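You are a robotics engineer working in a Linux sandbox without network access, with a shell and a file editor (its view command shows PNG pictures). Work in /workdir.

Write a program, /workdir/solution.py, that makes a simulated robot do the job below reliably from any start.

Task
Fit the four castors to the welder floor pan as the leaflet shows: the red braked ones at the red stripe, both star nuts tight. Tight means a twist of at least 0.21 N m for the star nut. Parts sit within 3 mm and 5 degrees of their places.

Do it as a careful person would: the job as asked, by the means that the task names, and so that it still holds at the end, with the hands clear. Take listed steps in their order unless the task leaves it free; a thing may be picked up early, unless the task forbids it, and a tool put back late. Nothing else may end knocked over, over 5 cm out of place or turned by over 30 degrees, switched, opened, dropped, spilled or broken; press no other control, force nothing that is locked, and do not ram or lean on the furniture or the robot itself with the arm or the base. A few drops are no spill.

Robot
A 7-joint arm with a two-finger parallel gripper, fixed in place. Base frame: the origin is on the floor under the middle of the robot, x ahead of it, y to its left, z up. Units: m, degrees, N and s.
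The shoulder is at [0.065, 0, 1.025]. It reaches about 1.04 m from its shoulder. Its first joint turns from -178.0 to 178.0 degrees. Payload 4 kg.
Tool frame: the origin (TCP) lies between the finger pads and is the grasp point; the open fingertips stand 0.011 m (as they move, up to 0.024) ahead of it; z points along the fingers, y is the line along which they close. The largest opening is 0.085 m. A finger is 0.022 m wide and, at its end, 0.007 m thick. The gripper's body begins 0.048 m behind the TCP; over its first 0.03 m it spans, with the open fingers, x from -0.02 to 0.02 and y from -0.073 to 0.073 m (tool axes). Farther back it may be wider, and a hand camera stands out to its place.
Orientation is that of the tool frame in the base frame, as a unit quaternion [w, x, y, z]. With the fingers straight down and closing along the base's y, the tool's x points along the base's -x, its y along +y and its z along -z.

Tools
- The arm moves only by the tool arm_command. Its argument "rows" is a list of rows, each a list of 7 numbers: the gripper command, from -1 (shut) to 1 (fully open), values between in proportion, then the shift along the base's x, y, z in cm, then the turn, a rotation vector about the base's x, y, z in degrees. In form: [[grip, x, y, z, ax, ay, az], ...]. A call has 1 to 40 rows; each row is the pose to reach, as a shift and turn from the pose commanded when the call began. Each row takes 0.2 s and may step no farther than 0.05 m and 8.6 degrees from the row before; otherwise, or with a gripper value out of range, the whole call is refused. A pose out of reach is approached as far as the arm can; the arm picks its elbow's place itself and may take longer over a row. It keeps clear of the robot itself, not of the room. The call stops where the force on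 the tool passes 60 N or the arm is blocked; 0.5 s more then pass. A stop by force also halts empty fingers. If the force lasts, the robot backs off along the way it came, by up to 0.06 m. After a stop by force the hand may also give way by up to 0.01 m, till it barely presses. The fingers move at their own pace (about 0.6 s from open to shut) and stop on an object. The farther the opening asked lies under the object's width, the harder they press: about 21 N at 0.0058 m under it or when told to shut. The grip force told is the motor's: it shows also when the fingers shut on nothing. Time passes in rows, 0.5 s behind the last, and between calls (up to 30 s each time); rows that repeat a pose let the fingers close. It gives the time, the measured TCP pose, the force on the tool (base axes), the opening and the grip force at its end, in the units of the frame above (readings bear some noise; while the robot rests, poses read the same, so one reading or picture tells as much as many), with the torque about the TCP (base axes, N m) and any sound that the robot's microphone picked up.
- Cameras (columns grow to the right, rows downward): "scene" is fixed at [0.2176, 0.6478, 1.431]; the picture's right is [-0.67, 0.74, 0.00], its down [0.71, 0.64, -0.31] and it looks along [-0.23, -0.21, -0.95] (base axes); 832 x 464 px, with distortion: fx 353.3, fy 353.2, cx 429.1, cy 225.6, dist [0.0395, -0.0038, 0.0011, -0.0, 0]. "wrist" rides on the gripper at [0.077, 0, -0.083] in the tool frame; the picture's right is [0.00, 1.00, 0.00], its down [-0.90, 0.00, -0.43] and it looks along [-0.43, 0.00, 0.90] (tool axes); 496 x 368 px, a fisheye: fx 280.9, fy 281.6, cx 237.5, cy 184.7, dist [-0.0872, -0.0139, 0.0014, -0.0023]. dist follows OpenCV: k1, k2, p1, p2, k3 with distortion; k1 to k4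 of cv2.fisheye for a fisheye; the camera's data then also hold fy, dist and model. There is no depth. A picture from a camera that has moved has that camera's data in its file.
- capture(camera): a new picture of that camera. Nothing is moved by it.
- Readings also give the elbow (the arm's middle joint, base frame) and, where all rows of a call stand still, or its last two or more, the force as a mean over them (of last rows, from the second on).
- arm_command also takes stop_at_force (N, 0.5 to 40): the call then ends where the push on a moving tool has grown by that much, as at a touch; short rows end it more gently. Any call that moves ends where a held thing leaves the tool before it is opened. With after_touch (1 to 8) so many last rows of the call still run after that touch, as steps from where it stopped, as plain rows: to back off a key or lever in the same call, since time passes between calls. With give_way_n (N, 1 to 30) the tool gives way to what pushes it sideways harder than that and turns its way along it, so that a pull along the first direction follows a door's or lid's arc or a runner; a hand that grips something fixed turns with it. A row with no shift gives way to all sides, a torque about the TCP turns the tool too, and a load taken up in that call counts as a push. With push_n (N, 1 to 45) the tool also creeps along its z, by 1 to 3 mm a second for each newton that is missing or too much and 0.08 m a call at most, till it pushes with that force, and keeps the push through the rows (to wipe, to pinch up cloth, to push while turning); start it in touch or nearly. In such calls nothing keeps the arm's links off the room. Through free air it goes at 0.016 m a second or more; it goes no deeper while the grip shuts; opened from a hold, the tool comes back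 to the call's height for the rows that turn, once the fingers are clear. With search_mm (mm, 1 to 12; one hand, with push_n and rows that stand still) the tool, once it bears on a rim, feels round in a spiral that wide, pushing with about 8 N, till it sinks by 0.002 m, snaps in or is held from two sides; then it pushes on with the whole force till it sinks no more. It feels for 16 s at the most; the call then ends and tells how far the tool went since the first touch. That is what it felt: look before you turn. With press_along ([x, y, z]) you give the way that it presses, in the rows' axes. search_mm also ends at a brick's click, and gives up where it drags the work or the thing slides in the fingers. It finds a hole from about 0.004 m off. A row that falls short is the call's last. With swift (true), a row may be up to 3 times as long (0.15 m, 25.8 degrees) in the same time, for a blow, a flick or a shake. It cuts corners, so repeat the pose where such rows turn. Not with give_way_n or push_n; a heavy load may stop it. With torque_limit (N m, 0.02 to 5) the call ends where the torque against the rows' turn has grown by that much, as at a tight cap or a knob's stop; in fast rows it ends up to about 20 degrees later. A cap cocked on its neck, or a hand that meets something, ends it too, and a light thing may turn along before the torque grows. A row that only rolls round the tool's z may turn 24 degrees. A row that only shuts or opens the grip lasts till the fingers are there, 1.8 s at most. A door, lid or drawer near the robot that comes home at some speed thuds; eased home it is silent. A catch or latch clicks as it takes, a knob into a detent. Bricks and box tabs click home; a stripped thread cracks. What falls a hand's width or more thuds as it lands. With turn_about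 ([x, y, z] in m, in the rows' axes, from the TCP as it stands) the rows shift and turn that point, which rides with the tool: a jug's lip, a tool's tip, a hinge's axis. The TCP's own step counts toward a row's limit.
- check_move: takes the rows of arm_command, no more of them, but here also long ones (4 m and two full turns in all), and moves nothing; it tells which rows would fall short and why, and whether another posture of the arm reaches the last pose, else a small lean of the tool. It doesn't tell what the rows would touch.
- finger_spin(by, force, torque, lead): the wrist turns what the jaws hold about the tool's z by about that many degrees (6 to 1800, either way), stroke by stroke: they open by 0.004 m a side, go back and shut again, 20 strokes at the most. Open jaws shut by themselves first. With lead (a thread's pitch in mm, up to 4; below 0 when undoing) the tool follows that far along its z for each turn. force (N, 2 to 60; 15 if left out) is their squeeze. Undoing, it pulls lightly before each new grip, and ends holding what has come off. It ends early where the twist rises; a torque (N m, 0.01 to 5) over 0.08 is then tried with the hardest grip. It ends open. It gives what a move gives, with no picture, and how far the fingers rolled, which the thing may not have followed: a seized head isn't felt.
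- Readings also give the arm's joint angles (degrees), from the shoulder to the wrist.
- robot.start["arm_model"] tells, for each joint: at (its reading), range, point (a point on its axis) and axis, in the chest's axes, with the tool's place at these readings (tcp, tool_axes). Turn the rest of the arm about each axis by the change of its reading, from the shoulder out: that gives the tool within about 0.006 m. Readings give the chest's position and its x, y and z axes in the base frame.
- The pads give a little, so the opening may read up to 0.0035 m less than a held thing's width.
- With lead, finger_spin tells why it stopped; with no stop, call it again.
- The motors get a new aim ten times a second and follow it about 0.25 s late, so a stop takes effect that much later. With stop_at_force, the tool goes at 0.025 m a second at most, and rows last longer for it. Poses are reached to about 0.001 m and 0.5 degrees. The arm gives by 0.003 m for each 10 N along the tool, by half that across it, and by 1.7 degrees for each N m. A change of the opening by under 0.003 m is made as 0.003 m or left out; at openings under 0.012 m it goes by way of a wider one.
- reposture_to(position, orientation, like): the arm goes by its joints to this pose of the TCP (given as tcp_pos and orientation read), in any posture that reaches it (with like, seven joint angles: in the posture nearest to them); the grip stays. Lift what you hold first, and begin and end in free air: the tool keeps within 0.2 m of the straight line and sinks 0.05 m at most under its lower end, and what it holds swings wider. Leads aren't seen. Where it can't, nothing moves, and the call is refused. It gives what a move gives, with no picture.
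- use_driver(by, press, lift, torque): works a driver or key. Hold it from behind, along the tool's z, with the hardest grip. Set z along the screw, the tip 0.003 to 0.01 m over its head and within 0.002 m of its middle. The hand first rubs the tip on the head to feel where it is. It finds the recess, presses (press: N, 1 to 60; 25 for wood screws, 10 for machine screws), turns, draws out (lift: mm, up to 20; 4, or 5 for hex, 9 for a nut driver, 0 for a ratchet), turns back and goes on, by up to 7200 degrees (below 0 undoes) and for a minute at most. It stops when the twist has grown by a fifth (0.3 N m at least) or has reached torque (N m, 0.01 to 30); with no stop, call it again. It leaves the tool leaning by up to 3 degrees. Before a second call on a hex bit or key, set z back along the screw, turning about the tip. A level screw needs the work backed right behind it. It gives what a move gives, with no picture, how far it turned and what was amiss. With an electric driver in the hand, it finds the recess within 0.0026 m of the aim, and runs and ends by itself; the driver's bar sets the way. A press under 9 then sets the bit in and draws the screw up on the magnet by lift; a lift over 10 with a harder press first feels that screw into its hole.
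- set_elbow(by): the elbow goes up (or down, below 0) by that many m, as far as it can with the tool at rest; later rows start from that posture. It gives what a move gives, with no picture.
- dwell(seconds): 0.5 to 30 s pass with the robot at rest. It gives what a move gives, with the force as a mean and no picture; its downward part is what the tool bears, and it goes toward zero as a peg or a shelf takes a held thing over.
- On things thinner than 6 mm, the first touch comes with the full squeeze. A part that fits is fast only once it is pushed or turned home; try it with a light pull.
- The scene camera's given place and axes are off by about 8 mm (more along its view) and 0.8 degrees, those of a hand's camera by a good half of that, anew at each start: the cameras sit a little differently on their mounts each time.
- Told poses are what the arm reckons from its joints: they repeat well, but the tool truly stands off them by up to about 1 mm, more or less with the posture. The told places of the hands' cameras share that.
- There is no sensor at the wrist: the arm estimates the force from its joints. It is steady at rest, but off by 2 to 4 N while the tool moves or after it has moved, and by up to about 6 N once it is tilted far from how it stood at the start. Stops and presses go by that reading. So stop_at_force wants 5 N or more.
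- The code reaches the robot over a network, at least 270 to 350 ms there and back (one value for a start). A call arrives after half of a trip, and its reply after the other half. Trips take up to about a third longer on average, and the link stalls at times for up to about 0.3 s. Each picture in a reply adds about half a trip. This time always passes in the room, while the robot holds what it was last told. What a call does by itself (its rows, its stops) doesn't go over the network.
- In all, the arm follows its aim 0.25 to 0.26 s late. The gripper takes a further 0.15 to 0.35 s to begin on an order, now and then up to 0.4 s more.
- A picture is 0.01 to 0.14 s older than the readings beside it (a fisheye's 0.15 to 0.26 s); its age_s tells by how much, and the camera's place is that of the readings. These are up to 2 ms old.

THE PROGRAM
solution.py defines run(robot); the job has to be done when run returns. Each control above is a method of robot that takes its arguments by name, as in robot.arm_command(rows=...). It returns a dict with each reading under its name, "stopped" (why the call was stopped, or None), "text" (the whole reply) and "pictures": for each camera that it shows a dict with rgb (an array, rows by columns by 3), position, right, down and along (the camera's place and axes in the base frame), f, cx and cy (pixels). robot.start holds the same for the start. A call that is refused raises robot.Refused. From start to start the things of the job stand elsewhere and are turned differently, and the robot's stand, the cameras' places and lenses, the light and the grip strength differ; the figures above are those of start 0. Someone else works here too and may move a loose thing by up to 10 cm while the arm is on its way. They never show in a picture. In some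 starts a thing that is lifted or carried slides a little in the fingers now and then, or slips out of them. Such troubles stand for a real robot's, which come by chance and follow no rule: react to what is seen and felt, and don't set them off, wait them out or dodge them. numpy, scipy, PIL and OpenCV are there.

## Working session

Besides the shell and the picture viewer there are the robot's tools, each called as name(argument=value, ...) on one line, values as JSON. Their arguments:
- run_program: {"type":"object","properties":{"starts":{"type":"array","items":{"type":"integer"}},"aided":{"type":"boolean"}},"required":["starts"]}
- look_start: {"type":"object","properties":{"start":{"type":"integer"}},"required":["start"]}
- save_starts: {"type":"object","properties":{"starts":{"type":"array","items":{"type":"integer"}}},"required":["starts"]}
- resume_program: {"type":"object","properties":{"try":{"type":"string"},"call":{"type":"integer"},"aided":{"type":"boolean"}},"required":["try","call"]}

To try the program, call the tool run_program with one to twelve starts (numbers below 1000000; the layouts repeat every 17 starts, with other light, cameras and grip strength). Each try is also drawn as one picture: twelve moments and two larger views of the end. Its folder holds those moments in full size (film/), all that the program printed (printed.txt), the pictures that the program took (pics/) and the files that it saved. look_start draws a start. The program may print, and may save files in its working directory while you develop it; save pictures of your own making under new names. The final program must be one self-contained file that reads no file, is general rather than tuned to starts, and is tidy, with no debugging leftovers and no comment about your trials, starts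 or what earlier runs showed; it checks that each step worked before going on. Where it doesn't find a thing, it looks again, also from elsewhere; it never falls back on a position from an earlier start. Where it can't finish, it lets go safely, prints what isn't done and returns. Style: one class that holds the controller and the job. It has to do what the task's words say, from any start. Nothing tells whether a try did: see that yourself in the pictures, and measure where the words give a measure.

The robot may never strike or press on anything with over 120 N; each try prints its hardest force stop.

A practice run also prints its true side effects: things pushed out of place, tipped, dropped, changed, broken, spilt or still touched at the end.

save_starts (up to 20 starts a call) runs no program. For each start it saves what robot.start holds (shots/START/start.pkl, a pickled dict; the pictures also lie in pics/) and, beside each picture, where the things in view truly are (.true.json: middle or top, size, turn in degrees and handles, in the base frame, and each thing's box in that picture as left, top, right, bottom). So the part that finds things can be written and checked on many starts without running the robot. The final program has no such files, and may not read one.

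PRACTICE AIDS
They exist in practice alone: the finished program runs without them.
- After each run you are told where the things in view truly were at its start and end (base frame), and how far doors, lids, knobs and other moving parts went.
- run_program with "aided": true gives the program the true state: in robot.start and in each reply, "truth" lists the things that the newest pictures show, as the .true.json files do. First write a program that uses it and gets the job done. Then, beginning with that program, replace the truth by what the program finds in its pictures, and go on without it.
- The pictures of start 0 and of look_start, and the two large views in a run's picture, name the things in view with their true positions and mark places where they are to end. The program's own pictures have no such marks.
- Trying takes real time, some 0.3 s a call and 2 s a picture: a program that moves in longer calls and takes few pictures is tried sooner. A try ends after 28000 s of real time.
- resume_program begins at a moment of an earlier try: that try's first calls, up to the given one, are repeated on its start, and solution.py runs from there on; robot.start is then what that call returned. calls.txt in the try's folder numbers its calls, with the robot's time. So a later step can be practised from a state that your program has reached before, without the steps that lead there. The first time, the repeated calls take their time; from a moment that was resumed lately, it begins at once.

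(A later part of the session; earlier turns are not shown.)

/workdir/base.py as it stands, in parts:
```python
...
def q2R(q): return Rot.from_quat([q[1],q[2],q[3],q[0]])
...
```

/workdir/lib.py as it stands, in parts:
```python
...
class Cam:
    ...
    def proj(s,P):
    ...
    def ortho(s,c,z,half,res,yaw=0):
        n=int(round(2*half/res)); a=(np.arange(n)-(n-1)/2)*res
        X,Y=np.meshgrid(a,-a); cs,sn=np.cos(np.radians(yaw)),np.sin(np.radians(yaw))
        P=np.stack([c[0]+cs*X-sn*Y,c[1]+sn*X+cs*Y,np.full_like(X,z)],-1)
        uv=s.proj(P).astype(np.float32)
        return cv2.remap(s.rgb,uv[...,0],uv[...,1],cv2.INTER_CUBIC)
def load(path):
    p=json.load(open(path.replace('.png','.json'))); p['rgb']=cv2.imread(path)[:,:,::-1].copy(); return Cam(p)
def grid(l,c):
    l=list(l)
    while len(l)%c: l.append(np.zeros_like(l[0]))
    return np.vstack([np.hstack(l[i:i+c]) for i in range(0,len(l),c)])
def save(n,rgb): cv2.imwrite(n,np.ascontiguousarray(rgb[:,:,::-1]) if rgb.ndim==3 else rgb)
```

run_program(starts=[12], aided=true)

```text
start 12: the program ran to its end; ended at 184 s after 113 calls; force stops 0; side effects: none; picture: runs/005_start12/film.png
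truly, at the start (base frame, m): welder floor pan middle [0.379, 0.41, 0.756], turned -39.0 degrees; braked castor middle [0.438, 0.185, 0.732], turned 179.0 degrees; braked castor middle [0.118, 0.446, 0.732], turned -50.0 degrees; clamp bar middle [0.042, 0.509, 0.739], turned -8.0 degrees; wide washer middle [0.191, 0.364, 0.746], turned -35.0 degrees; plain castor middle [0.145, 0.585, 0.732], turned -106.0 degrees; plain castor middle [0.582, 0.306, 0.732], turned 6.0 degrees; clamp bar middle [0.452, 0.062, 0.739], turned -91.0 degrees; wide washer middle [0.239, 0.33, 0.746], turned -35.0 degrees; star nut middle [0.107, 0.347, 0.736], turned -130.0 degrees; star nut middle [0.312, 0.211, 0.736], turned -161.0 degrees; braked castor wheel middle [0.424, 0.185, 0.771], turned to -0.0 degrees (shut 0.0, open 360.0); braked castor fork middle [0.433, 0.185, 0.752], turned to 0.0 degrees (shut 0.0, open 360.0); plain castor wheel middle [0.596, 0.308, 0.771], turned to -0.0 degrees (shut 0.0, open 360.0); plain castor fork middle [0.587, 0.307, 0.752], turned to 0.0 degrees (shut 0.0, open 360.0); braked castor pedal middle [0.403, 0.186, 0.742], turned to -0.0 degrees (shut 0.0, open 24.0)
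truly, at the end (base frame, m): welder floor pan middle [0.379, 0.41, 0.756], turned -39.0 degrees; braked castor middle [0.438, 0.185, 0.732], turned 179.0 degrees; braked castor middle [0.118, 0.446, 0.732], turned -50.0 degrees; clamp bar middle [0.042, 0.509, 0.739], turned -8.0 degrees; wide washer middle [0.191, 0.364, 0.746], turned -35.0 degrees; plain castor middle [0.145, 0.585, 0.732], turned -106.0 degrees; clamp bar middle [0.452, 0.062, 0.739], turned -91.0 degrees; wide washer middle [0.239, 0.33, 0.746], turned -35.0 degrees; star nut middle [0.107, 0.347, 0.736], turned -130.0 degrees; star nut middle [0.312, 0.211, 0.736], turned -161.0 degrees; plain castor wheel middle [0.141, 0.572, 0.771], turned to -0.0 degrees (shut 0.0, open 360.0); braked castor wheel middle [0.127, 0.435, 0.771], turned to -0.0 degrees (shut 0.0, open 360.0); plain castor fork middle [0.143, 0.58, 0.752], turned to 0.0 degrees (shut 0.0, open 360.0); braked castor fork middle [0.122, 0.442, 0.752], turned to 0.0 degrees (shut 0.0, open 360.0); braked castor pedal middle [0.14, 0.42, 0.742], turned to -0.0 degrees (shut 0.0, open 24.0); washer rest middle [0.215, 0.347, 0.737], turned -35.0 degrees
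truly, parts that move: braked castor wheel turns from 0 (shut) to 360 (open) degrees: -0 at the start, -0 to -0 on the way, -0 at the end; braked castor fork turns from 0 (shut) to 360 (open) degrees: 0 at the start, 0 to 0 on the way, 0 at the end; plain castor wheel turns from 0 (shut) to 360 (open) degrees: -0 at the start, -0 to -0 on the way, -0 at the end; plain castor fork turns from 0 (shut) to 360 (open) degrees: 0 at the start, 0 to 0 on the way, 0 at the end; braked castor pedal turns from 0 (shut) to 24 (open) degrees: -0 at the start, -0 to -0 on the way, -0 at the end; braked castor wheel turns from 0 (shut) to 360 (open) degrees: -0 at the start, -0 to -0 on the way, -0 at the end; braked castor wheel turns from 0 (shut) to 360 (open) degrees: -0 at the start, -0 to -0 on the way, -0 at the end; braked castor pedal turns from 0 (shut) to 24 (open) degrees: -0 at the start, -0 to -0 on the way, -0 at the end
re)', 'truth': [{'name': 'welder floor pan', 'centre': [0.379, 0.41, 0.756], 'size': [0.26, 0.2, 0.053], 'yaw': -39.0, 'tilt': 0, 'foot_top_z': [0.73, 0.783]}, {'name': 'braked castor', 'centre': [0.438, 0.185, 0.732], 'size': [0.05, 0.05, 0.005], 'yaw': 179.0, 'tilt': 0, 'foot_top_z': [0.73, 0.735]}, {'name': 'braked castor', 'centre': [0.118, 0.446, 0.732], 'size': [0.05, 0.05, 0.005], 'yaw': -50.0, 'tilt': 0, 'foot_top_z': [0.73, 0.735]}, {'name': 'clamp bar', 'centre': [0.042, 0.509, 0.739], 'size': [0.026, 0.091, 0.017], 'yaw': -8.0, 'tilt': 0, 'foot_top_z': [0.73, 0.747]}, {'name': 'wide washer', 'centre': [0.191, 0.364, 0.746], 'size': [0.024, 0.023, 0.002], 'yaw': -35.0, 'tilt': 0, 'foot_top_z': [0.745, 0.747]}, {'name': 'plain castor', 'centre': [0.145, 0.585, 0.732], 'size': [0.05, 0.05, 0.005], 'yaw': -106.0, 'tilt': 0, 'foot_top_z': [0.73,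 0.735]}, {'name': 'clamp bar', 'centre': [0.452, 0.062, 0.739], 'size': [0.026, 0.091, 0.017], 'yaw': -91.0, 'tilt': 0, 'foot_top_z': [0.73, 0.747]}, {'name': 'wide washer', 'centre': [0.239, 0.33, 0.746], 'size': [0.024, 0.023, 0.002], 'yaw': -35.0, 'tilt': 0, 'foot_top_z': [0.745, 0.747]}, {'name': 'star nut', 'centre': [0.107, 0.347, 0.736], 'size': [0.028, 0.028, 0.013], 'yaw': -130.0, 'tilt': 0, 'foot_top_z': [0.73, 0.743]}, {'name': 'star nut', 'centre': [0.312, 0.211, 0.736], 'size': [0.028, 0.028, 0.013], 'yaw': -161.0, 'tilt': 0, 'foot_top_z': [0.73, 0.743]}, {'name': 'plain castor wheel', 'centre': [0.141, 0.572, 0.771], 'moves': 'turns', 'axis': [0.96, -0.27, 0.0], 'pivot': [0.141, 0.572, 0.771], 'now': -0.0, 'shut_open': [0.0, 360.0]}, {'name': 'braked castor wheel', 'centre': [0.127, 0.435, 0.771], 'moves': 'turns', 'axis': [0.77, 0.64, 0.0], 'pivot': [0.127, 0.435, 0.771], 'now': -0.0, 'shut_open': [0.0, 360.0]}, {'name': 'plain castor fork', 'centre': [0.143, 0.58, 0.752], 'moves': 'turns', 'axis': [0.0, 0.0, 1.0], 'pivot': [0.145, 0.585, 0.738], 'now': 0.0, 'shut_open': [0.0, 360.0]}, {'name': 'braked castor fork', 'centre': [0.122, 0.442, 0.752], 'moves': 'turns', 'axis': [0.0, 0.0, 1.0], 'pivot': [0.118, 0.446, 0.738], 'now': 0.0, 'shut_open': [0.0, 360.0]}, {'name': 'braked castor pedal', 'centre': [0.14, 0.42, 0.742], 'moves': 'turns', 'axis': [-0.77, -0.64, 0.0], 'pivot': [0.132, 0.43, 0.743], 'now': -0.0, 'shut_open': [0.0, 24.0]}, {'name': 'washer rest', 'centre': [0.215, 0.347, 0.737], 'size': [0.1, 0.044, 0.015], 'yaw': -35.0, 'tilt': 0, 'foot_top_z': [0.73, 0.745]}], 'pictures': {}}
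```

```bash
cd /workdir; cut -c1-500 runs/005_start12/printed.txt; python3 -c "
from lib import *
import glob
fs=sorted(glob.glob('runs/005_start12/pics/*_wrist.png'))[1:]
print([f[-13:-10] for f in fs])
ims=[load(f).rgb for f in fs]
up=lambda i:cv2.resize(i[40:300,110:400],None,fx=2.2,fy=2.2,interpolation=cv2.INTER_CUBIC)
save('tmp/a.png',grid([up(ims[i]) for i in (9,11,12,13,14,16,18,19,20)],3))
save('tmp/b.png',grid([up(ims[i]) for i in (23,24,25,30,31,32,37,38,39)],3))
"
```

```text
20 0 [0.3492, 0.3994, 0.8886] [0.34977556 0.39936317 0.888425  ] [32.0, 39.1, -36.1, 89.5, 25.2, 59.8, 125.3]
-25 0 [0.3627, 0.4185, 0.8615] [0.36257045 0.41766122 0.861374  ] [40.9, 40.6, -22.1, 86.9, 17.3, 55.7, 86.8]
-70 15 [0.3819, 0.4032, 0.8916] [0.38133326 0.40358941 0.89162126] [29.9, 34.6, -20.6, 93.5, -2.5, 46.8, 65.1]
-115 0 [0.3869, 0.4265, 0.8616] [0.38666122 0.42642955 0.861374  ] [52.9, 40.7, 0.7, 82.6, -0.4, 56.6, 13.0]
-160 -10 [0.431, 0.4292, 0.8806] [0.43102078 0.42893402 0.88086079] [51.7, 49.8, 11.4, 61.2, -12.8, 79.2, -20.4]
-205 0 [0.3955, 0.4026, 0.8611] [0.39542955 0.40233878 0.861374  ] [64.1, 40.4, 23.7, 86.5, -18.1, 56.8, -60.6]
-250 20 [0.3716, 0.4319, 0.8606] [0.37133003 0.43107306 0.86061624] [82.6, 54.8, 43.4, 69.1, -17.2, 77.4, -114.9]
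-130 25 [0.3589, 0.3855, 0.888] [0.35842743 0.38548257 0.88822431] [50.3, 22.5, -3.3, 118.8, 11.1, 13.9, -13.3]
-130 25 [0.3581, 0.3848, 0.7982] [0.35780191 0.3847371  0.79822811] [55.4, 34.7, 3.5, 123.5, 12.1, -3.1, -15.4]
{'name': 'braked castor', 'centre': [0.118, 0.446, 0.732], 'size': [0.05, 0.05, 0.005], 'yaw': -50.0, 'tilt': 0, 'foot_top_z': [0.73, 0.735]}
-140.0 [0.1182, 0.4465, 0.825] [0.118 0.446 0.825] [82.2, 35.0, -0.3, 103.3, 0.2, 41.8, -42.7]
-230.0 [0.1181, 0.4462, 0.825] [0.118 0.446 0.825] [98.5, 36.2, 24.0, 104.2, -20.6, 43.8, -113.7]
-140.0 [0.1177, 0.4463, 0.8252] [0.118 0.446 0.825] [81.6, 34.9, -1.3, 103.5, 1.3, 41.5, -43.4]
-50.0 [0.1183, 0.4465, 0.8249] [0.118 0.446 0.825] [64.7, 38.3, -26.6, 102.8, 23.2, 44.4, 26.9]
40.0 [0.1182, 0.4463, 0.8246] [0.118 0.446 0.825] [51.9, 45.8, -49.1, 102.3, 43.0, 52.6, 99.8]
-50.0 [0.1183, 0.4465, 0.8253] [0.118 0.446 0.825] [64.8, 38.2, -26.3, 102.7, 22.8, 44.4, 27.3]
{'name': 'plain castor', 'centre': [0.145, 0.585, 0.732], 'size': [0.05, 0.05, 0.005], 'yaw': -106.0, 'tilt': 0, 'foot_top_z': [0.73, 0.735]}
-106.0 [0.1449, 0.5857, 0.8246] [0.145 0.585 0.825] [71.1, 52.0, -21.4, 70.5, 19.2, 60.8, -20.4]
-196.0 [0.1458, 0.5848, 0.8252] [0.145 0.585 0.825] [82.1, 49.7, 1.2, 71.2, -1.3, 59.0, -96.9]
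-106.0 [0.1455, 0.5847, 0.8249] [0.145 0.585 0.825] [71.8, 51.8, -20.2, 70.6, 18.5, 60.8, -20.0]
-16.0 [0.1455, 0.585, 0.8249] [0.145 0.585 0.825] [62.5, 57.0, -41.6, 70.0, 37.4, 66.2, 58.6]
74.0 [0.1459, 0.5852, 0.8251] [0.145 0.585 0.825] [56.9, 63.6, -59.0, 69.5, 52.9, 74.0, 140.5]
-16.0 [0.1454, 0.5851, 0.825] [0.145 0.585 0.825] [62.5, 57.0, -41.5, 70.0, 37.3, 66.1, 58.4]
{'name': 'clamp bar', 'centre': [0.042, 0.509, 0.739], 'size': [0.026, 0.091, 0.017], 'yaw': -8.0, 'tilt': 0, 'foot_top_z': [0.73, 0.747]}
-98.0 [0.0419, 0.51, 0.7748] [0.042 0.509 0.775] [82.3, 47.0, -15.7, 92.2, 16.6, 43.0, -23.2]
-188.0 [0.0428, 0.5093, 0.7754] [0.042 0.509 0.775] [96.9, 45.5, 8.5, 93.1, -9.3, 42.0, -92.3]
-98.0 [0.0424, 0.5093, 0.7752] [0.042 0.509 0.775] [82.4, 47.0, -15.4, 92.1, 16.4, 43.2, -23.0]
-8.0 [0.0423, 0.5092, 0.7746] [0.042 0.509 0.775] [70.0, 52.4, -37.7, 92.0, 39.7, 49.4, 48.5]
82.0 [0.0422, 0.5094, 0.7752] [0.042 0.509 0.775] [61.1, 61.2, -57.4, 91.5, 57.5, 60.8, 126.6]
-8.0 [0.0419, 0.5092, 0.7749] [0.042 0.509 0.775] [69.9, 52.5, -38.0, 91.8, 39.7, 49.8, 48.4]
{'name': 'star nut', 'centre': [0.107, 0.347, 0.736], 'size': [0.028, 0.028, 0.013], 'yaw': -130.0, 'tilt': 0, 'foot_top_z': [0.73, 0.743]}
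-130.0 [0.1083, 0.3569, 0.8187] [0.107 0.347 0.775] [68.3, 32.4, -14.6, 113.8, 5.7, 41.5, -35.6]
-220.0 [0.1084, 0.3575, 0.8194] [0.107 0.347 0.775] [80.6, 26.5, 5.9, 124.6, -21.2, 27.4, -96.9]
-130.0 [0.1082, 0.357, 0.8188] [0.107 0.347 0.775] [68.4, 32.2, -14.7, 114.2, 5.8, 40.9, -35.6]
-40.0 [0.1088, 0.3568, 0.8193] [0.107 0.347 0.775] [63.9, 34.6, -32.5, 115.9, 34.1, 44.4, 21.0]
50.0 [0.1077, 0.3568, 0.8192] [0.107 0.347 0.775] [48.7, 36.9, -52.0, 125.9, 59.5, 39.4, 86.4]
-40.0 [0.1079, 0.3572, 0.8189] [0.107 0.347 0.775] [64.3, 34.6, -32.3, 116.0, 34.4, 44.4, 20.1]
{'name': 'wide washer', 'centre': [0.191, 0.364, 0.746], 'size': [0.024, 0.023, 0.002], 'yaw': -35.0, 'tilt': 0, 'foot_top_z': [0.745, 0.747]}
-125.0 [0.1921, 0.3741, 0.8183] [0.191 0.364 0.775] [60.4, 35.7, -12.5, 106.1, 7.2, 46.4, -21.4]
-215.0 [0.1926, 0.3743, 0.819] [0.191 0.364 0.775] [69.6, 30.4, 6.9, 116.0, -19.5, 34.2, -82.4]
-125.0 [0.192, 0.3736, 0.8193] [0.191 0.364 0.775] [59.9, 35.5, -13.0, 106.5, 7.4, 46.1, -21.5]
-35.0 [0.1922, 0.3738, 0.819] [0.191 0.364 0.775] [54.3, 36.6, -31.0, 111.0, 35.6, 45.8, 37.3]
55.0 [0.1922, 0.3742, 0.8189] [0.191 0.364 0.775] [36.1, 40.2, -52.4, 120.0, 58.2, 41.0, 107.9]
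-35.0 [0.1925, 0.374, 0.8193] [0.191 0.364 0.775] [54.3, 36.6, -31.1, 111.1, 35.7, 45.7, 36.9]
time_s: 172.0
tcp_pos: [0.1925, 0.374, 0.8193]
orientation: [0.062, 0.302, 0.951, -0.018]
ft_force: [0.8, -0.5, -0.2]
ft_torque: [0.09, -0.08, -0.04]
opening: 0.0851
grip_force: 0.0
joint angles: [54.3, 36.6, -31.1, 111.1, 35.7, 45.7, 36.9]
elbow: [0.21, 0.1981, 1.365]
joints allow a turn about the tool's z of: [280.0, -170.0]
chest position: [0.0, -0.0, 1.0248]
chest axes: [[1.0, 0.0, 0.0], [0.0, 1.0, 0.0], [0.0, 0.0, 1.0]]
0.0511
0.0252
0.0
{'stopped': None, 'text': 'would fall short: row 1 (row 1: joint 4 at its end (1 is at the shoulder); short by 0.304 m and 0.0 degrees; no clear posture reaches the last pose from here)', 'would fall short': 'row 1 (row 1: joint 4 at its end (1 is at the shoulder); short by 0.304 m and 0.0 degrees; no clear posture reaches the last pose from here)', 'truth': [{'name': 'welder floor pan', 'centre': [0.379, 0.41, 0.756], 'size': [0.26, 0.2, 0.053], 'yaw': -39.0, 'tilt': 0, 'foot_top_z': [0.73, 0.7
['003', '006', '008', '011', '013', '016', '018', '021', '023', '028', '032', '034', '037', '039', '042', '044', '049', '053', '055', '058', '061', '063', '066', '071', '074', '077', '079', '082', '084', '087', '092', '095', '098', '100', '103', '105', '108', '112', '116', '118', '121', '123', '125', '128', '132', '134', '136']
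```

View /workdir/tmp/a.png

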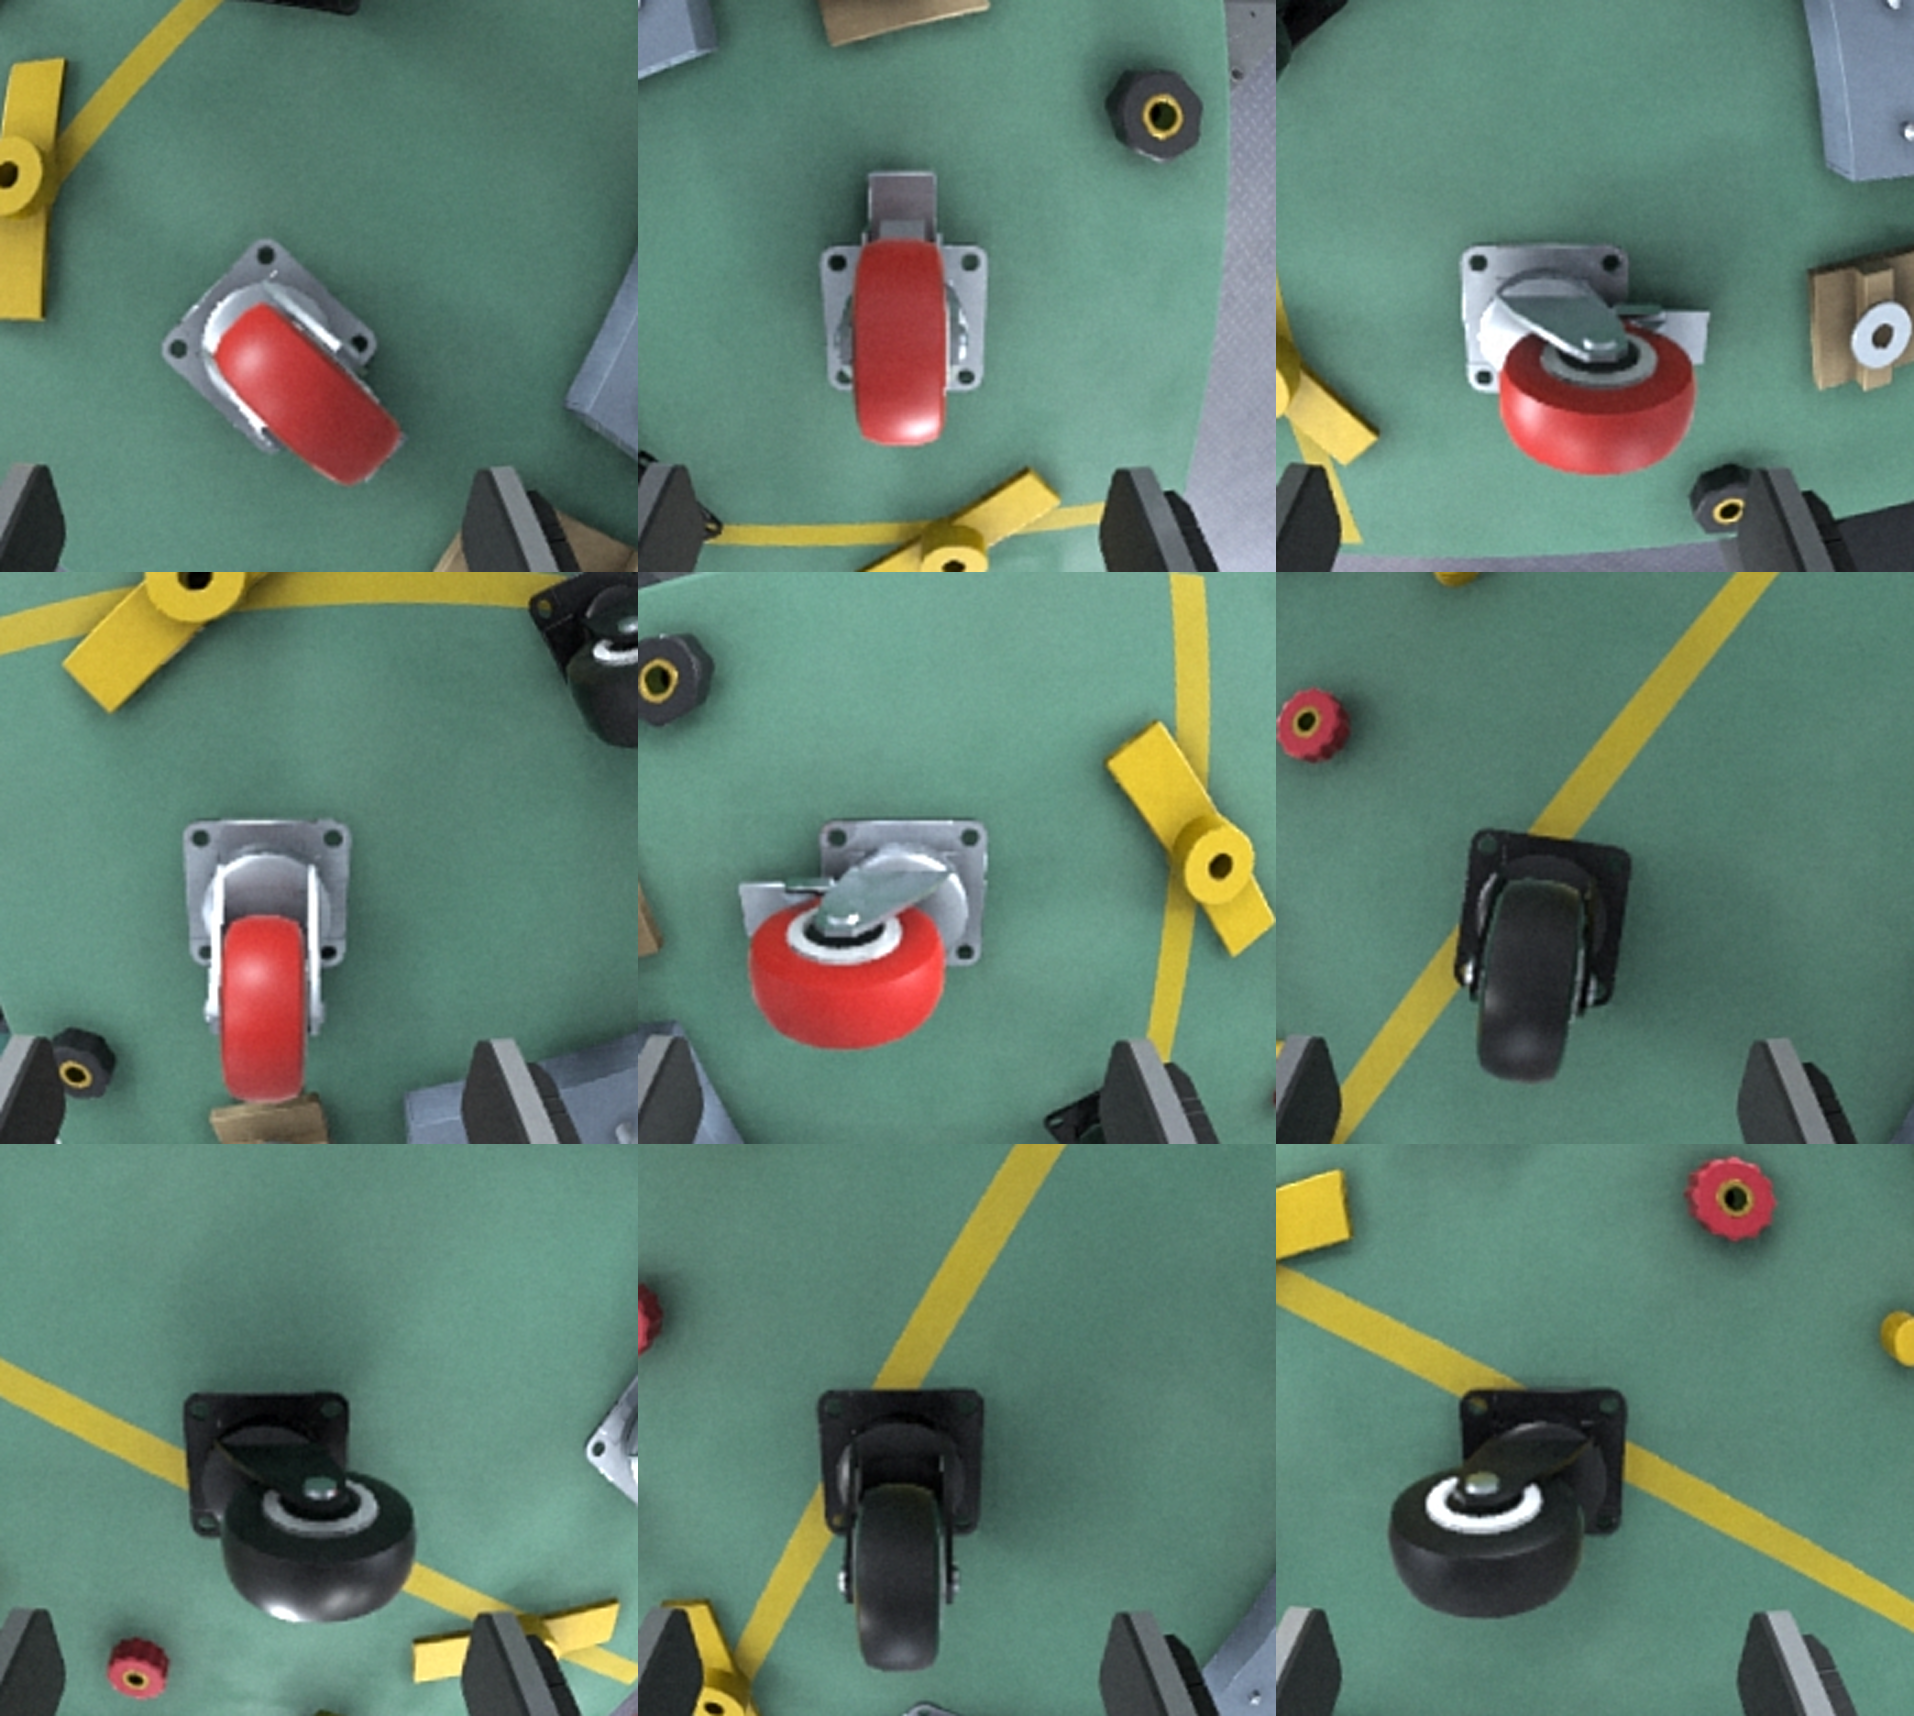

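```bash
cd /workdir; python3 -c "
from lib import *
import glob
fs=sorted(glob.glob('runs/005_start12/pics/*_wrist.png'))[1:]
cs=[load(f) for f in fs]
o=[c.ortho((.379,.41),.748,.15,.0004,-39)[70:-70] for c in (cs[1],cs[5],cs[7],cs[8])]
save('tmp/a.png',grid(o,2))
up=lambda i:cv2.resize(i[120:300,150:330],None,fx=2.5,fy=2.5,interpolation=cv2.INTER_CUBIC)
save('tmp/b.png',grid([up(cs[i].rgb) for i in (23,24,25,30,31,32,37,38,39)],3))
"
```

```text
(no output)
```

View /workdir/tmp/a.png

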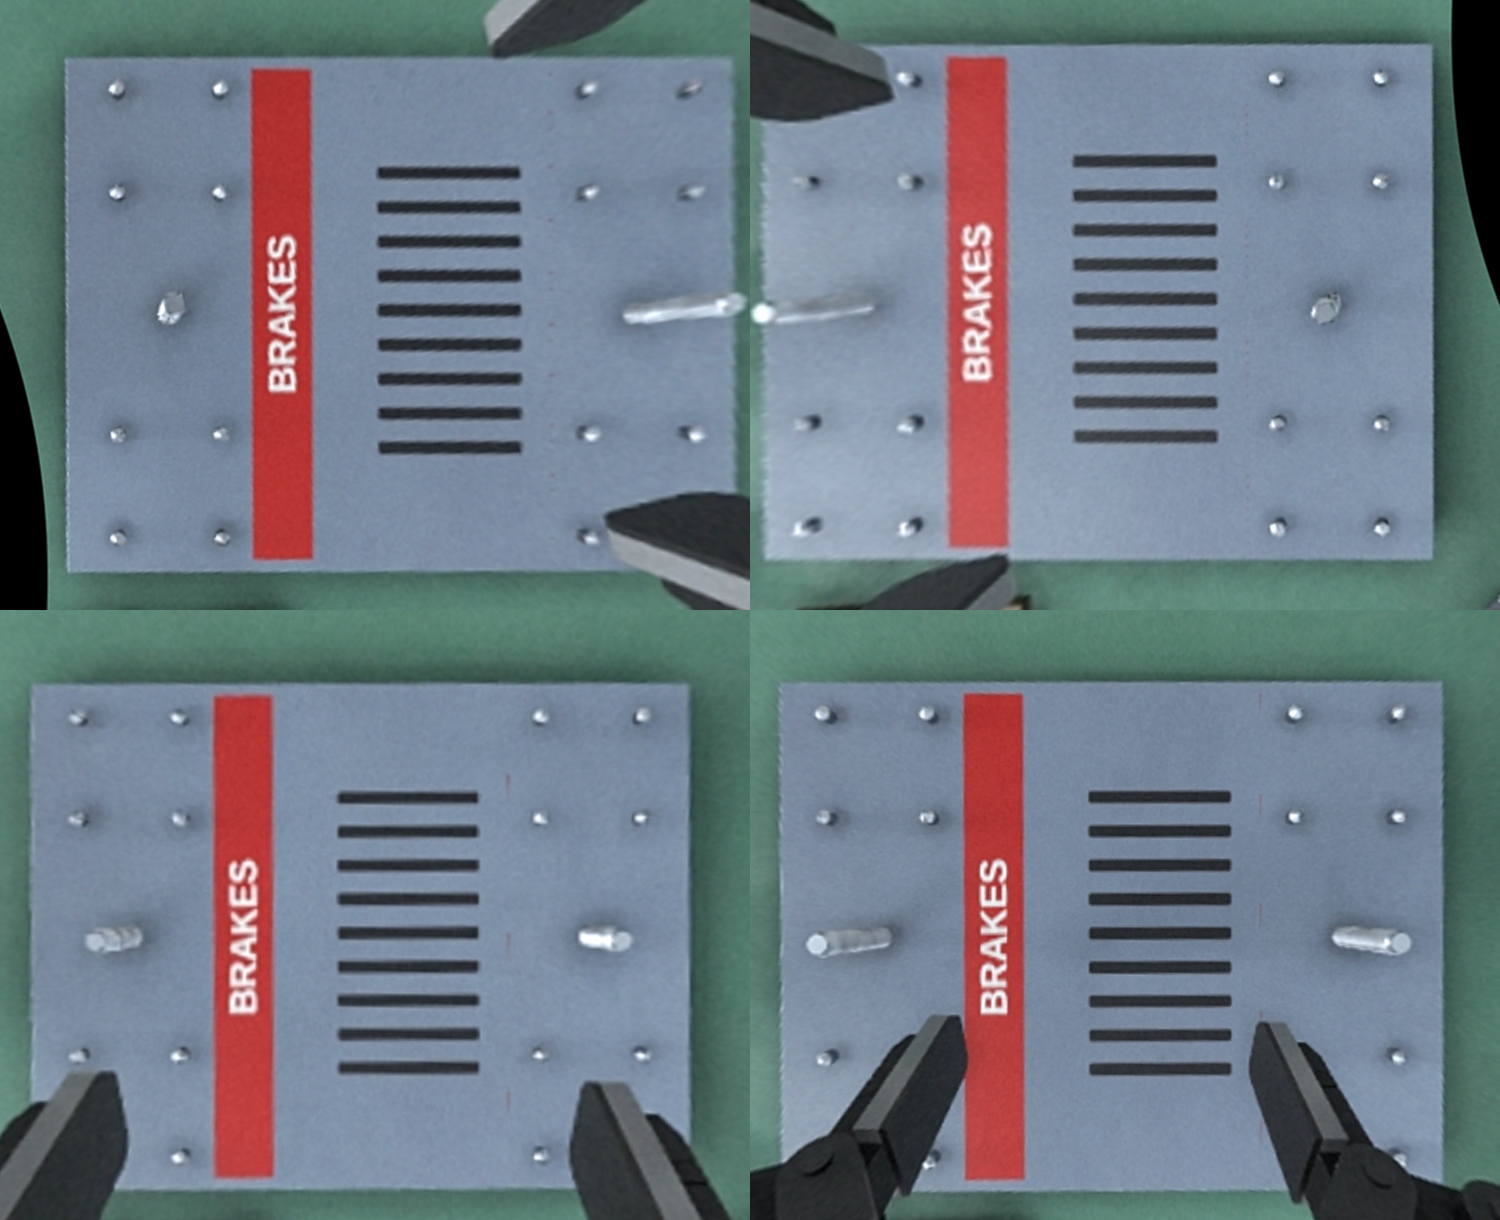

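View /workdir/tmp/b.png

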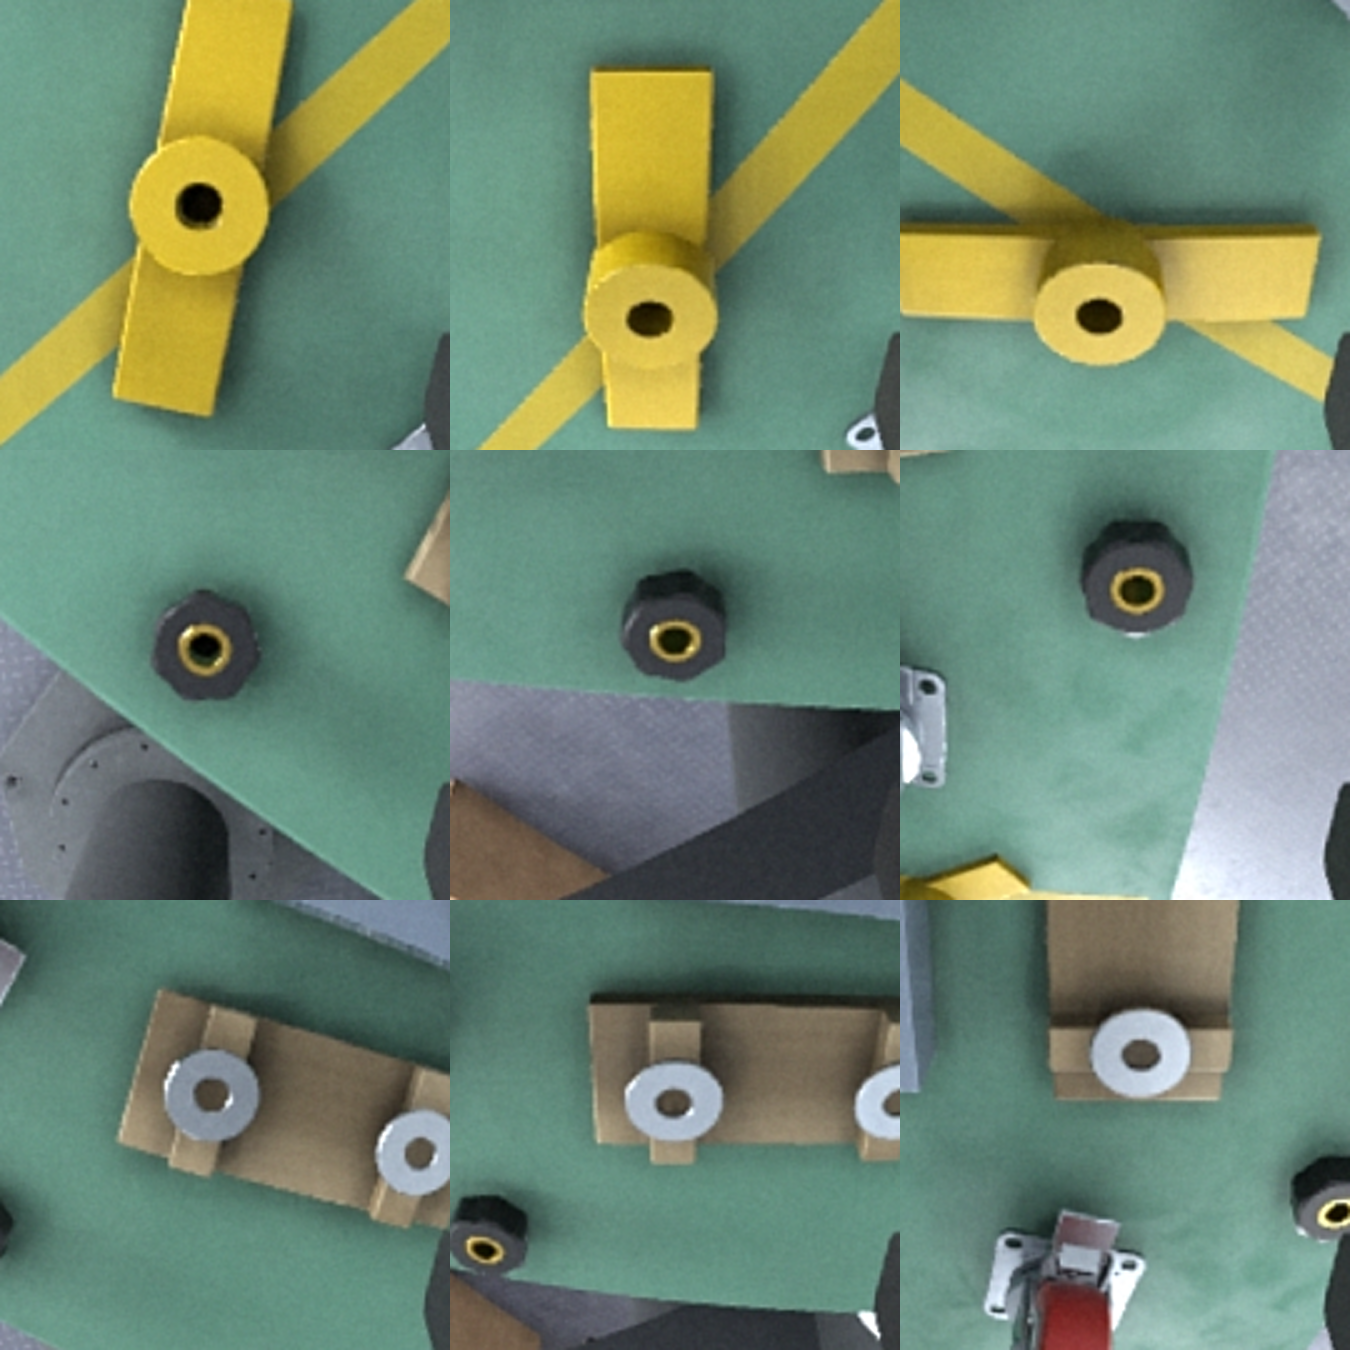

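```bash
cd /workdir; cat > tmp/cal.py <<'E'
import sys; sys.path.insert(0,'.')
from lib import *
import glob,copy
from scipy.optimize import least_squares
def seg(a,b,n):
    a=np.array(a,float);b=np.array(b,float); t=(np.arange(n)+.5)/n
    return a+(b-a)*t[:,None], np.tile((b-a)/np.linalg.norm(b-a),(n,1))
def rect(x0,x1,y0,y1,nx,ny,m=.002):
    l=[seg((x0+m,y0,0),(x1-m,y0,0),nx),seg((x1,y0+m,0),(x1,y1-m,0),ny),seg((x1-m,y1,0),(x0+m,y1,0),nx),seg((x0,y1-m,0),(x0,y0+m,0),ny)]
    return np.vstack([a for a,b in l]),np.vstack([b for a,b in l])
def model(g):
    L=[(*rect(g[0],g[1],g[2],g[3],5,40),0)]
    for k in range(-4,5):
        y=g[6]+k*g[7]; L.append((*rect(g[4],g[5],y-g[8]/2,y+g[8]/2,8,1),1))
    L.append((*rect(-.13,.13,-.1,.1,40,30),2))
    return np.vstack([l[0] for l in L]),np.vstack([l[1] for l in L]),np.concatenate([[l[2]]*len(l[0]) for l in L])
def feats(c):
    f=c.rgb.astype(np.float32)
    return [-(f[...,1]+f[...,2])/2+f[...,0]*.0, -f.mean(2), f[...,2]+f[...,0]-1.6*f[...,1]]
def corr(c,e):
    d=copy.copy(c); d.pos=c.pos+e[:3]@c.R; d.R=Rot.from_rotvec(e[3:]).as_matrix()@c.R; return d
def world(P,p): return P@Rot.from_rotvec([0,0,p[3]]).as_matrix().T+p[:3]
def search(c,W,T,kind,L):
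    uv=c.proj(W); t=c.proj(W+T*1e-4)-uv; t/=np.linalg.norm(t,axis=1,keepdims=True); n=np.c_[-t[:,1],t[:,0]]
    s=np.arange(-L-1,L+1.01,.25); out=np.zeros(len(W)); st=np.zeros(len(W))
    for k,F in enumerate(feats(c)):
        m=kind==k; pr=0
        for o in(-1,0,1):
            q=(uv[m,None]+n[m,None]*s[None,:,None]+o*t[m,None]).astype(np.float32)
            pr=pr+cv2.remap(F,q[...,0],q[...,1],cv2.INTER_CUBIC)/3
        g=-(pr[:,6:]-pr[:,:-6]); ss=s[3:-3]; i=np.clip(g.argmax(1),2,len(ss)-3); r=np.arange(len(i))
        a,b,cc=g[r,i-2],g[r,i],g[r,i+2]; out[m]=ss[i]+np.clip(.5*(a-cc)/(a-2*b+cc-1e-6),-1,1)*.5; st[m]=b
    ok=(st>8)&(uv[:,0]>8)&(uv[:,0]<488)&(uv[:,1]>4)&(uv[:,1]<225)|(st>8)&(abs(uv[:,0]-237)<85)&(uv[:,1]>4)&(uv[:,1]<330)
    return uv+n*out[:,None],n,ok
if __name__=='__main__':
    fs=sorted(glob.glob('runs/005_start12/pics/*_wrist.png'))[1:10]
    cs=[load(f) for f in fs]
    g=np.array([-.0577,-.0347,-.0953,.0953,-.0085,.0472,.0018,.0134,.0046]); p=np.array([.379,.41,.75,np.radians(-39)]); e=np.zeros(6)
    x=np.r_[e,p,g]
    for it,L in enumerate((14,12,8,5,3,2,2,1.5)):
        P,T,kind=model(x[10:]); obs=[]
        for c in cs:
            q,n,ok=search(corr(c,x[:6]),world(P,x[6:10]),world(T,np.r_[0,0,0,x[9]]),kind,L)
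            if L>4: ok&=kind!=1
            obs.append((q,n,ok))
        def res(y,split=False):
            yy=x.copy(); yy[:len(y)]=y
            W=world(model(yy[10:])[0],yy[6:10])
            l=[((corr(c,yy[:6]).proj(W)-q)*n).sum(1)[ok] for c,(q,n,ok) in zip(cs,obs)]
            return l if split else np.concatenate(l)
        k=10 if L>2.5 else len(x)
        r=least_squares(res,x[:k],loss='cauchy',f_scale=L/5,x_scale=1e-3); x[:k]=r.x
        print(L,np.round(x*1000,2),[round(float(np.median(abs(a))),2) for a in res(x,True)])
    # per-view free pose
    W=world(model(x[10:])[0],x[6:10]); 
    for c,(q,n,ok) in zip(cs,obs):
        c2=corr(c,x[:6])
        def f(y): return ((c2.proj((W-x[6:9])@Rot.from_rotvec(y[3:]).as_matrix().T+x[6:9]+y[:3])-q)*n).sum(1)[ok]
        r=least_squares(f,np.zeros(6),loss='cauchy',f_scale=.3,x_scale=1e-3); print(np.round(r.x*1000,2),np.median(abs(r.fun)).round(3),[np.median(r.fun[kind[ok]==k]).round(2) for k in range(3)])
    np.save('tmp/x12.npy',x)
E
python3 tmp/cal.py
```

```text
14 [ 3.7700e+00 -8.3700e+00  6.9000e-01  2.9400e+00 -4.0700e+00  2.4300e+00
  3.7790e+02  4.0951e+02  7.5010e+02 -6.7499e+02 -5.7700e+01 -3.4700e+01
 -9.5300e+01  9.5300e+01 -8.5000e+00  4.7200e+01  1.8000e+00  1.3400e+01
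  4.6000e+00] [0.19, 0.28, 0.26, 0.21, 0.28, 0.26, 0.39, 0.19, 0.28]
12 [ 3.5900e+00 -8.5900e+00  6.9000e-01  3.5500e+00 -4.7200e+00  4.8200e+00
  3.7792e+02  4.0953e+02  7.5008e+02 -6.7261e+02 -5.7700e+01 -3.4700e+01
 -9.5300e+01  9.5300e+01 -8.5000e+00  4.7200e+01  1.8000e+00  1.3400e+01
  4.6000e+00] [0.17, 0.25, 0.26, 0.23, 0.26, 0.24, 0.41, 0.18, 0.3]
8 [ 3.5800e+00 -8.6500e+00  7.1000e-01  3.7400e+00 -4.8100e+00  4.8800e+00
  3.7792e+02  4.0953e+02  7.5008e+02 -6.7261e+02 -5.7700e+01 -3.4700e+01
 -9.5300e+01  9.5300e+01 -8.5000e+00  4.7200e+01  1.8000e+00  1.3400e+01
  4.6000e+00] [0.16, 0.22, 0.24, 0.22, 0.24, 0.23, 0.41, 0.18, 0.3]
5 [ 3.5300e+00 -8.7000e+00  7.4000e-01  3.9100e+00 -4.9800e+00  5.3100e+00
  3.7792e+02  4.0954e+02  7.5007e+02 -6.7223e+02 -5.7700e+01 -3.4700e+01
 -9.5300e+01  9.5300e+01 -8.5000e+00  4.7200e+01  1.8000e+00  1.3400e+01
  4.6000e+00] [0.16, 0.22, 0.24, 0.22, 0.23, 0.21, 0.41, 0.18, 0.29]
3 [ 3.4900e+00 -8.3400e+00 -2.0000e-02  3.0600e+00 -5.2800e+00  6.1800e+00
  3.7763e+02  4.0935e+02  7.5056e+02 -6.7221e+02 -5.7700e+01 -3.4700e+01
 -9.5300e+01  9.5300e+01 -8.5000e+00  4.7200e+01  1.8000e+00  1.3400e+01
  4.6000e+00] [0.2, 0.27, 0.25, 0.28, 0.21, 0.33, 0.26, 0.22, 0.26]
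2 [ 3.2900e+00 -8.1100e+00  3.5000e-01  2.1400e+00 -6.2200e+00  8.3100e+00
  3.7808e+02  4.0939e+02  7.5047e+02 -6.6904e+02 -5.7950e+01 -3.4920e+01
 -9.5100e+01  9.5050e+01 -9.2100e+00  4.6470e+01  1.3400e+00  1.3340e+01
  4.5600e+00] [0.24, 0.23, 0.17, 0.16, 0.18, 0.3, 0.19, 0.16, 0.21]
2 [ 3.2800e+00 -8.1000e+00  3.4000e-01  2.1200e+00 -6.2300e+00  8.4800e+00
  3.7808e+02  4.0939e+02  7.5048e+02 -6.6888e+02 -5.7950e+01 -3.4920e+01
 -9.5090e+01  9.5050e+01 -9.2000e+00  4.6480e+01  1.3500e+00  1.3340e+01
  4.5600e+00] [0.24, 0.24, 0.18, 0.16, 0.18, 0.31, 0.21, 0.15, 0.21]
1.5 [ 3.3000e+00 -8.1000e+00  3.4000e-01  2.1700e+00 -6.2400e+00  9.3200e+00
  3.7809e+02  4.0938e+02  7.5049e+02 -6.6805e+02 -5.7950e+01 -3.4920e+01
 -9.5110e+01  9.5030e+01 -9.2000e+00  4.6480e+01  1.3400e+00  1.3340e+01
  4.5600e+00] [0.24, 0.21, 0.16, 0.16, 0.17, 0.3, 0.2, 0.15, 0.21]
[ 0.2   0.2   0.31 -1.27  4.81 -1.54] 0.089 [np.float64(0.04), np.float64(0.06), np.float64(-0.02)]
[ 0.15 -0.22 -0.32 -0.19  2.62  0.84] 0.113 [np.float64(-0.05), np.float64(0.0), np.float64(0.05)]
[-0.25 -0.02 -0.12  1.89 -1.62  0.91] 0.064 [np.float64(0.03), np.float64(0.03), np.float64(-0.0)]
[ 0.17 -0.17 -0.1   3.64 -0.28 -0.97] 0.115 [np.float64(-0.01), np.float64(0.01), np.float64(0.05)]
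[ 0.14  0.23  0.1   2.88 -2.72  0.49] 0.077 [np.float64(0.03), np.float64(0.02), np.float64(0.03)]
[-0.14 -0.35 -0.03  0.39 -0.9  -0.14] 0.099 [np.float64(0.01), np.float64(-0.03), np.float64(0.06)]
[-0.42  0.38  0.04 -0.18  5.2   1.02] 0.062 [np.float64(0.0), np.float64(-0.0), np.float64(0.02)]
[-0.06  0.03  0.16 -2.38  0.17 -0.77] 0.142 [np.float64(-0.03), np.float64(0.0), np.float64(0.0)]
[ 0.07  0.13  0.22 -3.98 -0.81  0.08] 0.126 [np.float64(-0.12), np.float64(-0.04), np.float64(0.07)]
```

```bash
cd /workdir; cat > tmp/hand.py <<'E'
import sys; sys.path.insert(0,'.')
from lib import *
from base import q2R
out=[]
for s in (1,7,12,10,13,14,2,15):
    d=pickle.load(open(f'shots/{s}/start.pkl','rb')); c=Cam(d['pictures']['scene']); R=q2R(d['orientation']); p=np.array(d['tcp_pos'])
    x=np.arange(-.12,.14,.0006); z=np.arange(-.26,.04,.0006); X,Z=np.meshgrid(x,z)
    P=R.apply(np.stack([X,0*X,Z],-1).reshape(-1,3))+p
    uv=c.proj(P).reshape(*X.shape,2).astype(np.float32); im=cv2.remap(c.rgb,uv[...,0],uv[...,1],cv2.INTER_CUBIC)
    im=(255*(im/255.)**.6).astype(np.uint8)
    for a in np.arange(-.1,.141,.02): cv2.line(im,(int((a+.12)/.0006),0),(int((a+.12)/.0006),500),(255,255,0) if abs(a)<1e-6 else (0,160,255),1)
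    for a in np.arange(-.24,.041,.02): cv2.line(im,(0,int((a+.26)/.0006)),(440,int((a+.26)/.0006)),(255,255,0) if abs(a)<1e-6 else (0,160,255),1)
    print(s,R.inv().apply(c.pos-p).round(2)); out.append(im)
save('tmp/a.png',grid(out,4))
E
python3 tmp/hand.py
```

```text
1 [-0.01  0.46 -0.35]
7 [ 0.08  0.25 -0.41]
12 [ 0.26  0.25 -0.42]
10 [ 0.37  0.47 -0.37]
13 [-0.05  0.21 -0.2 ]
14 [-0.23  0.19 -0.28]
2 [ 0.18  0.26 -0.39]
15 [-0.23  0.07 -0.42]
```

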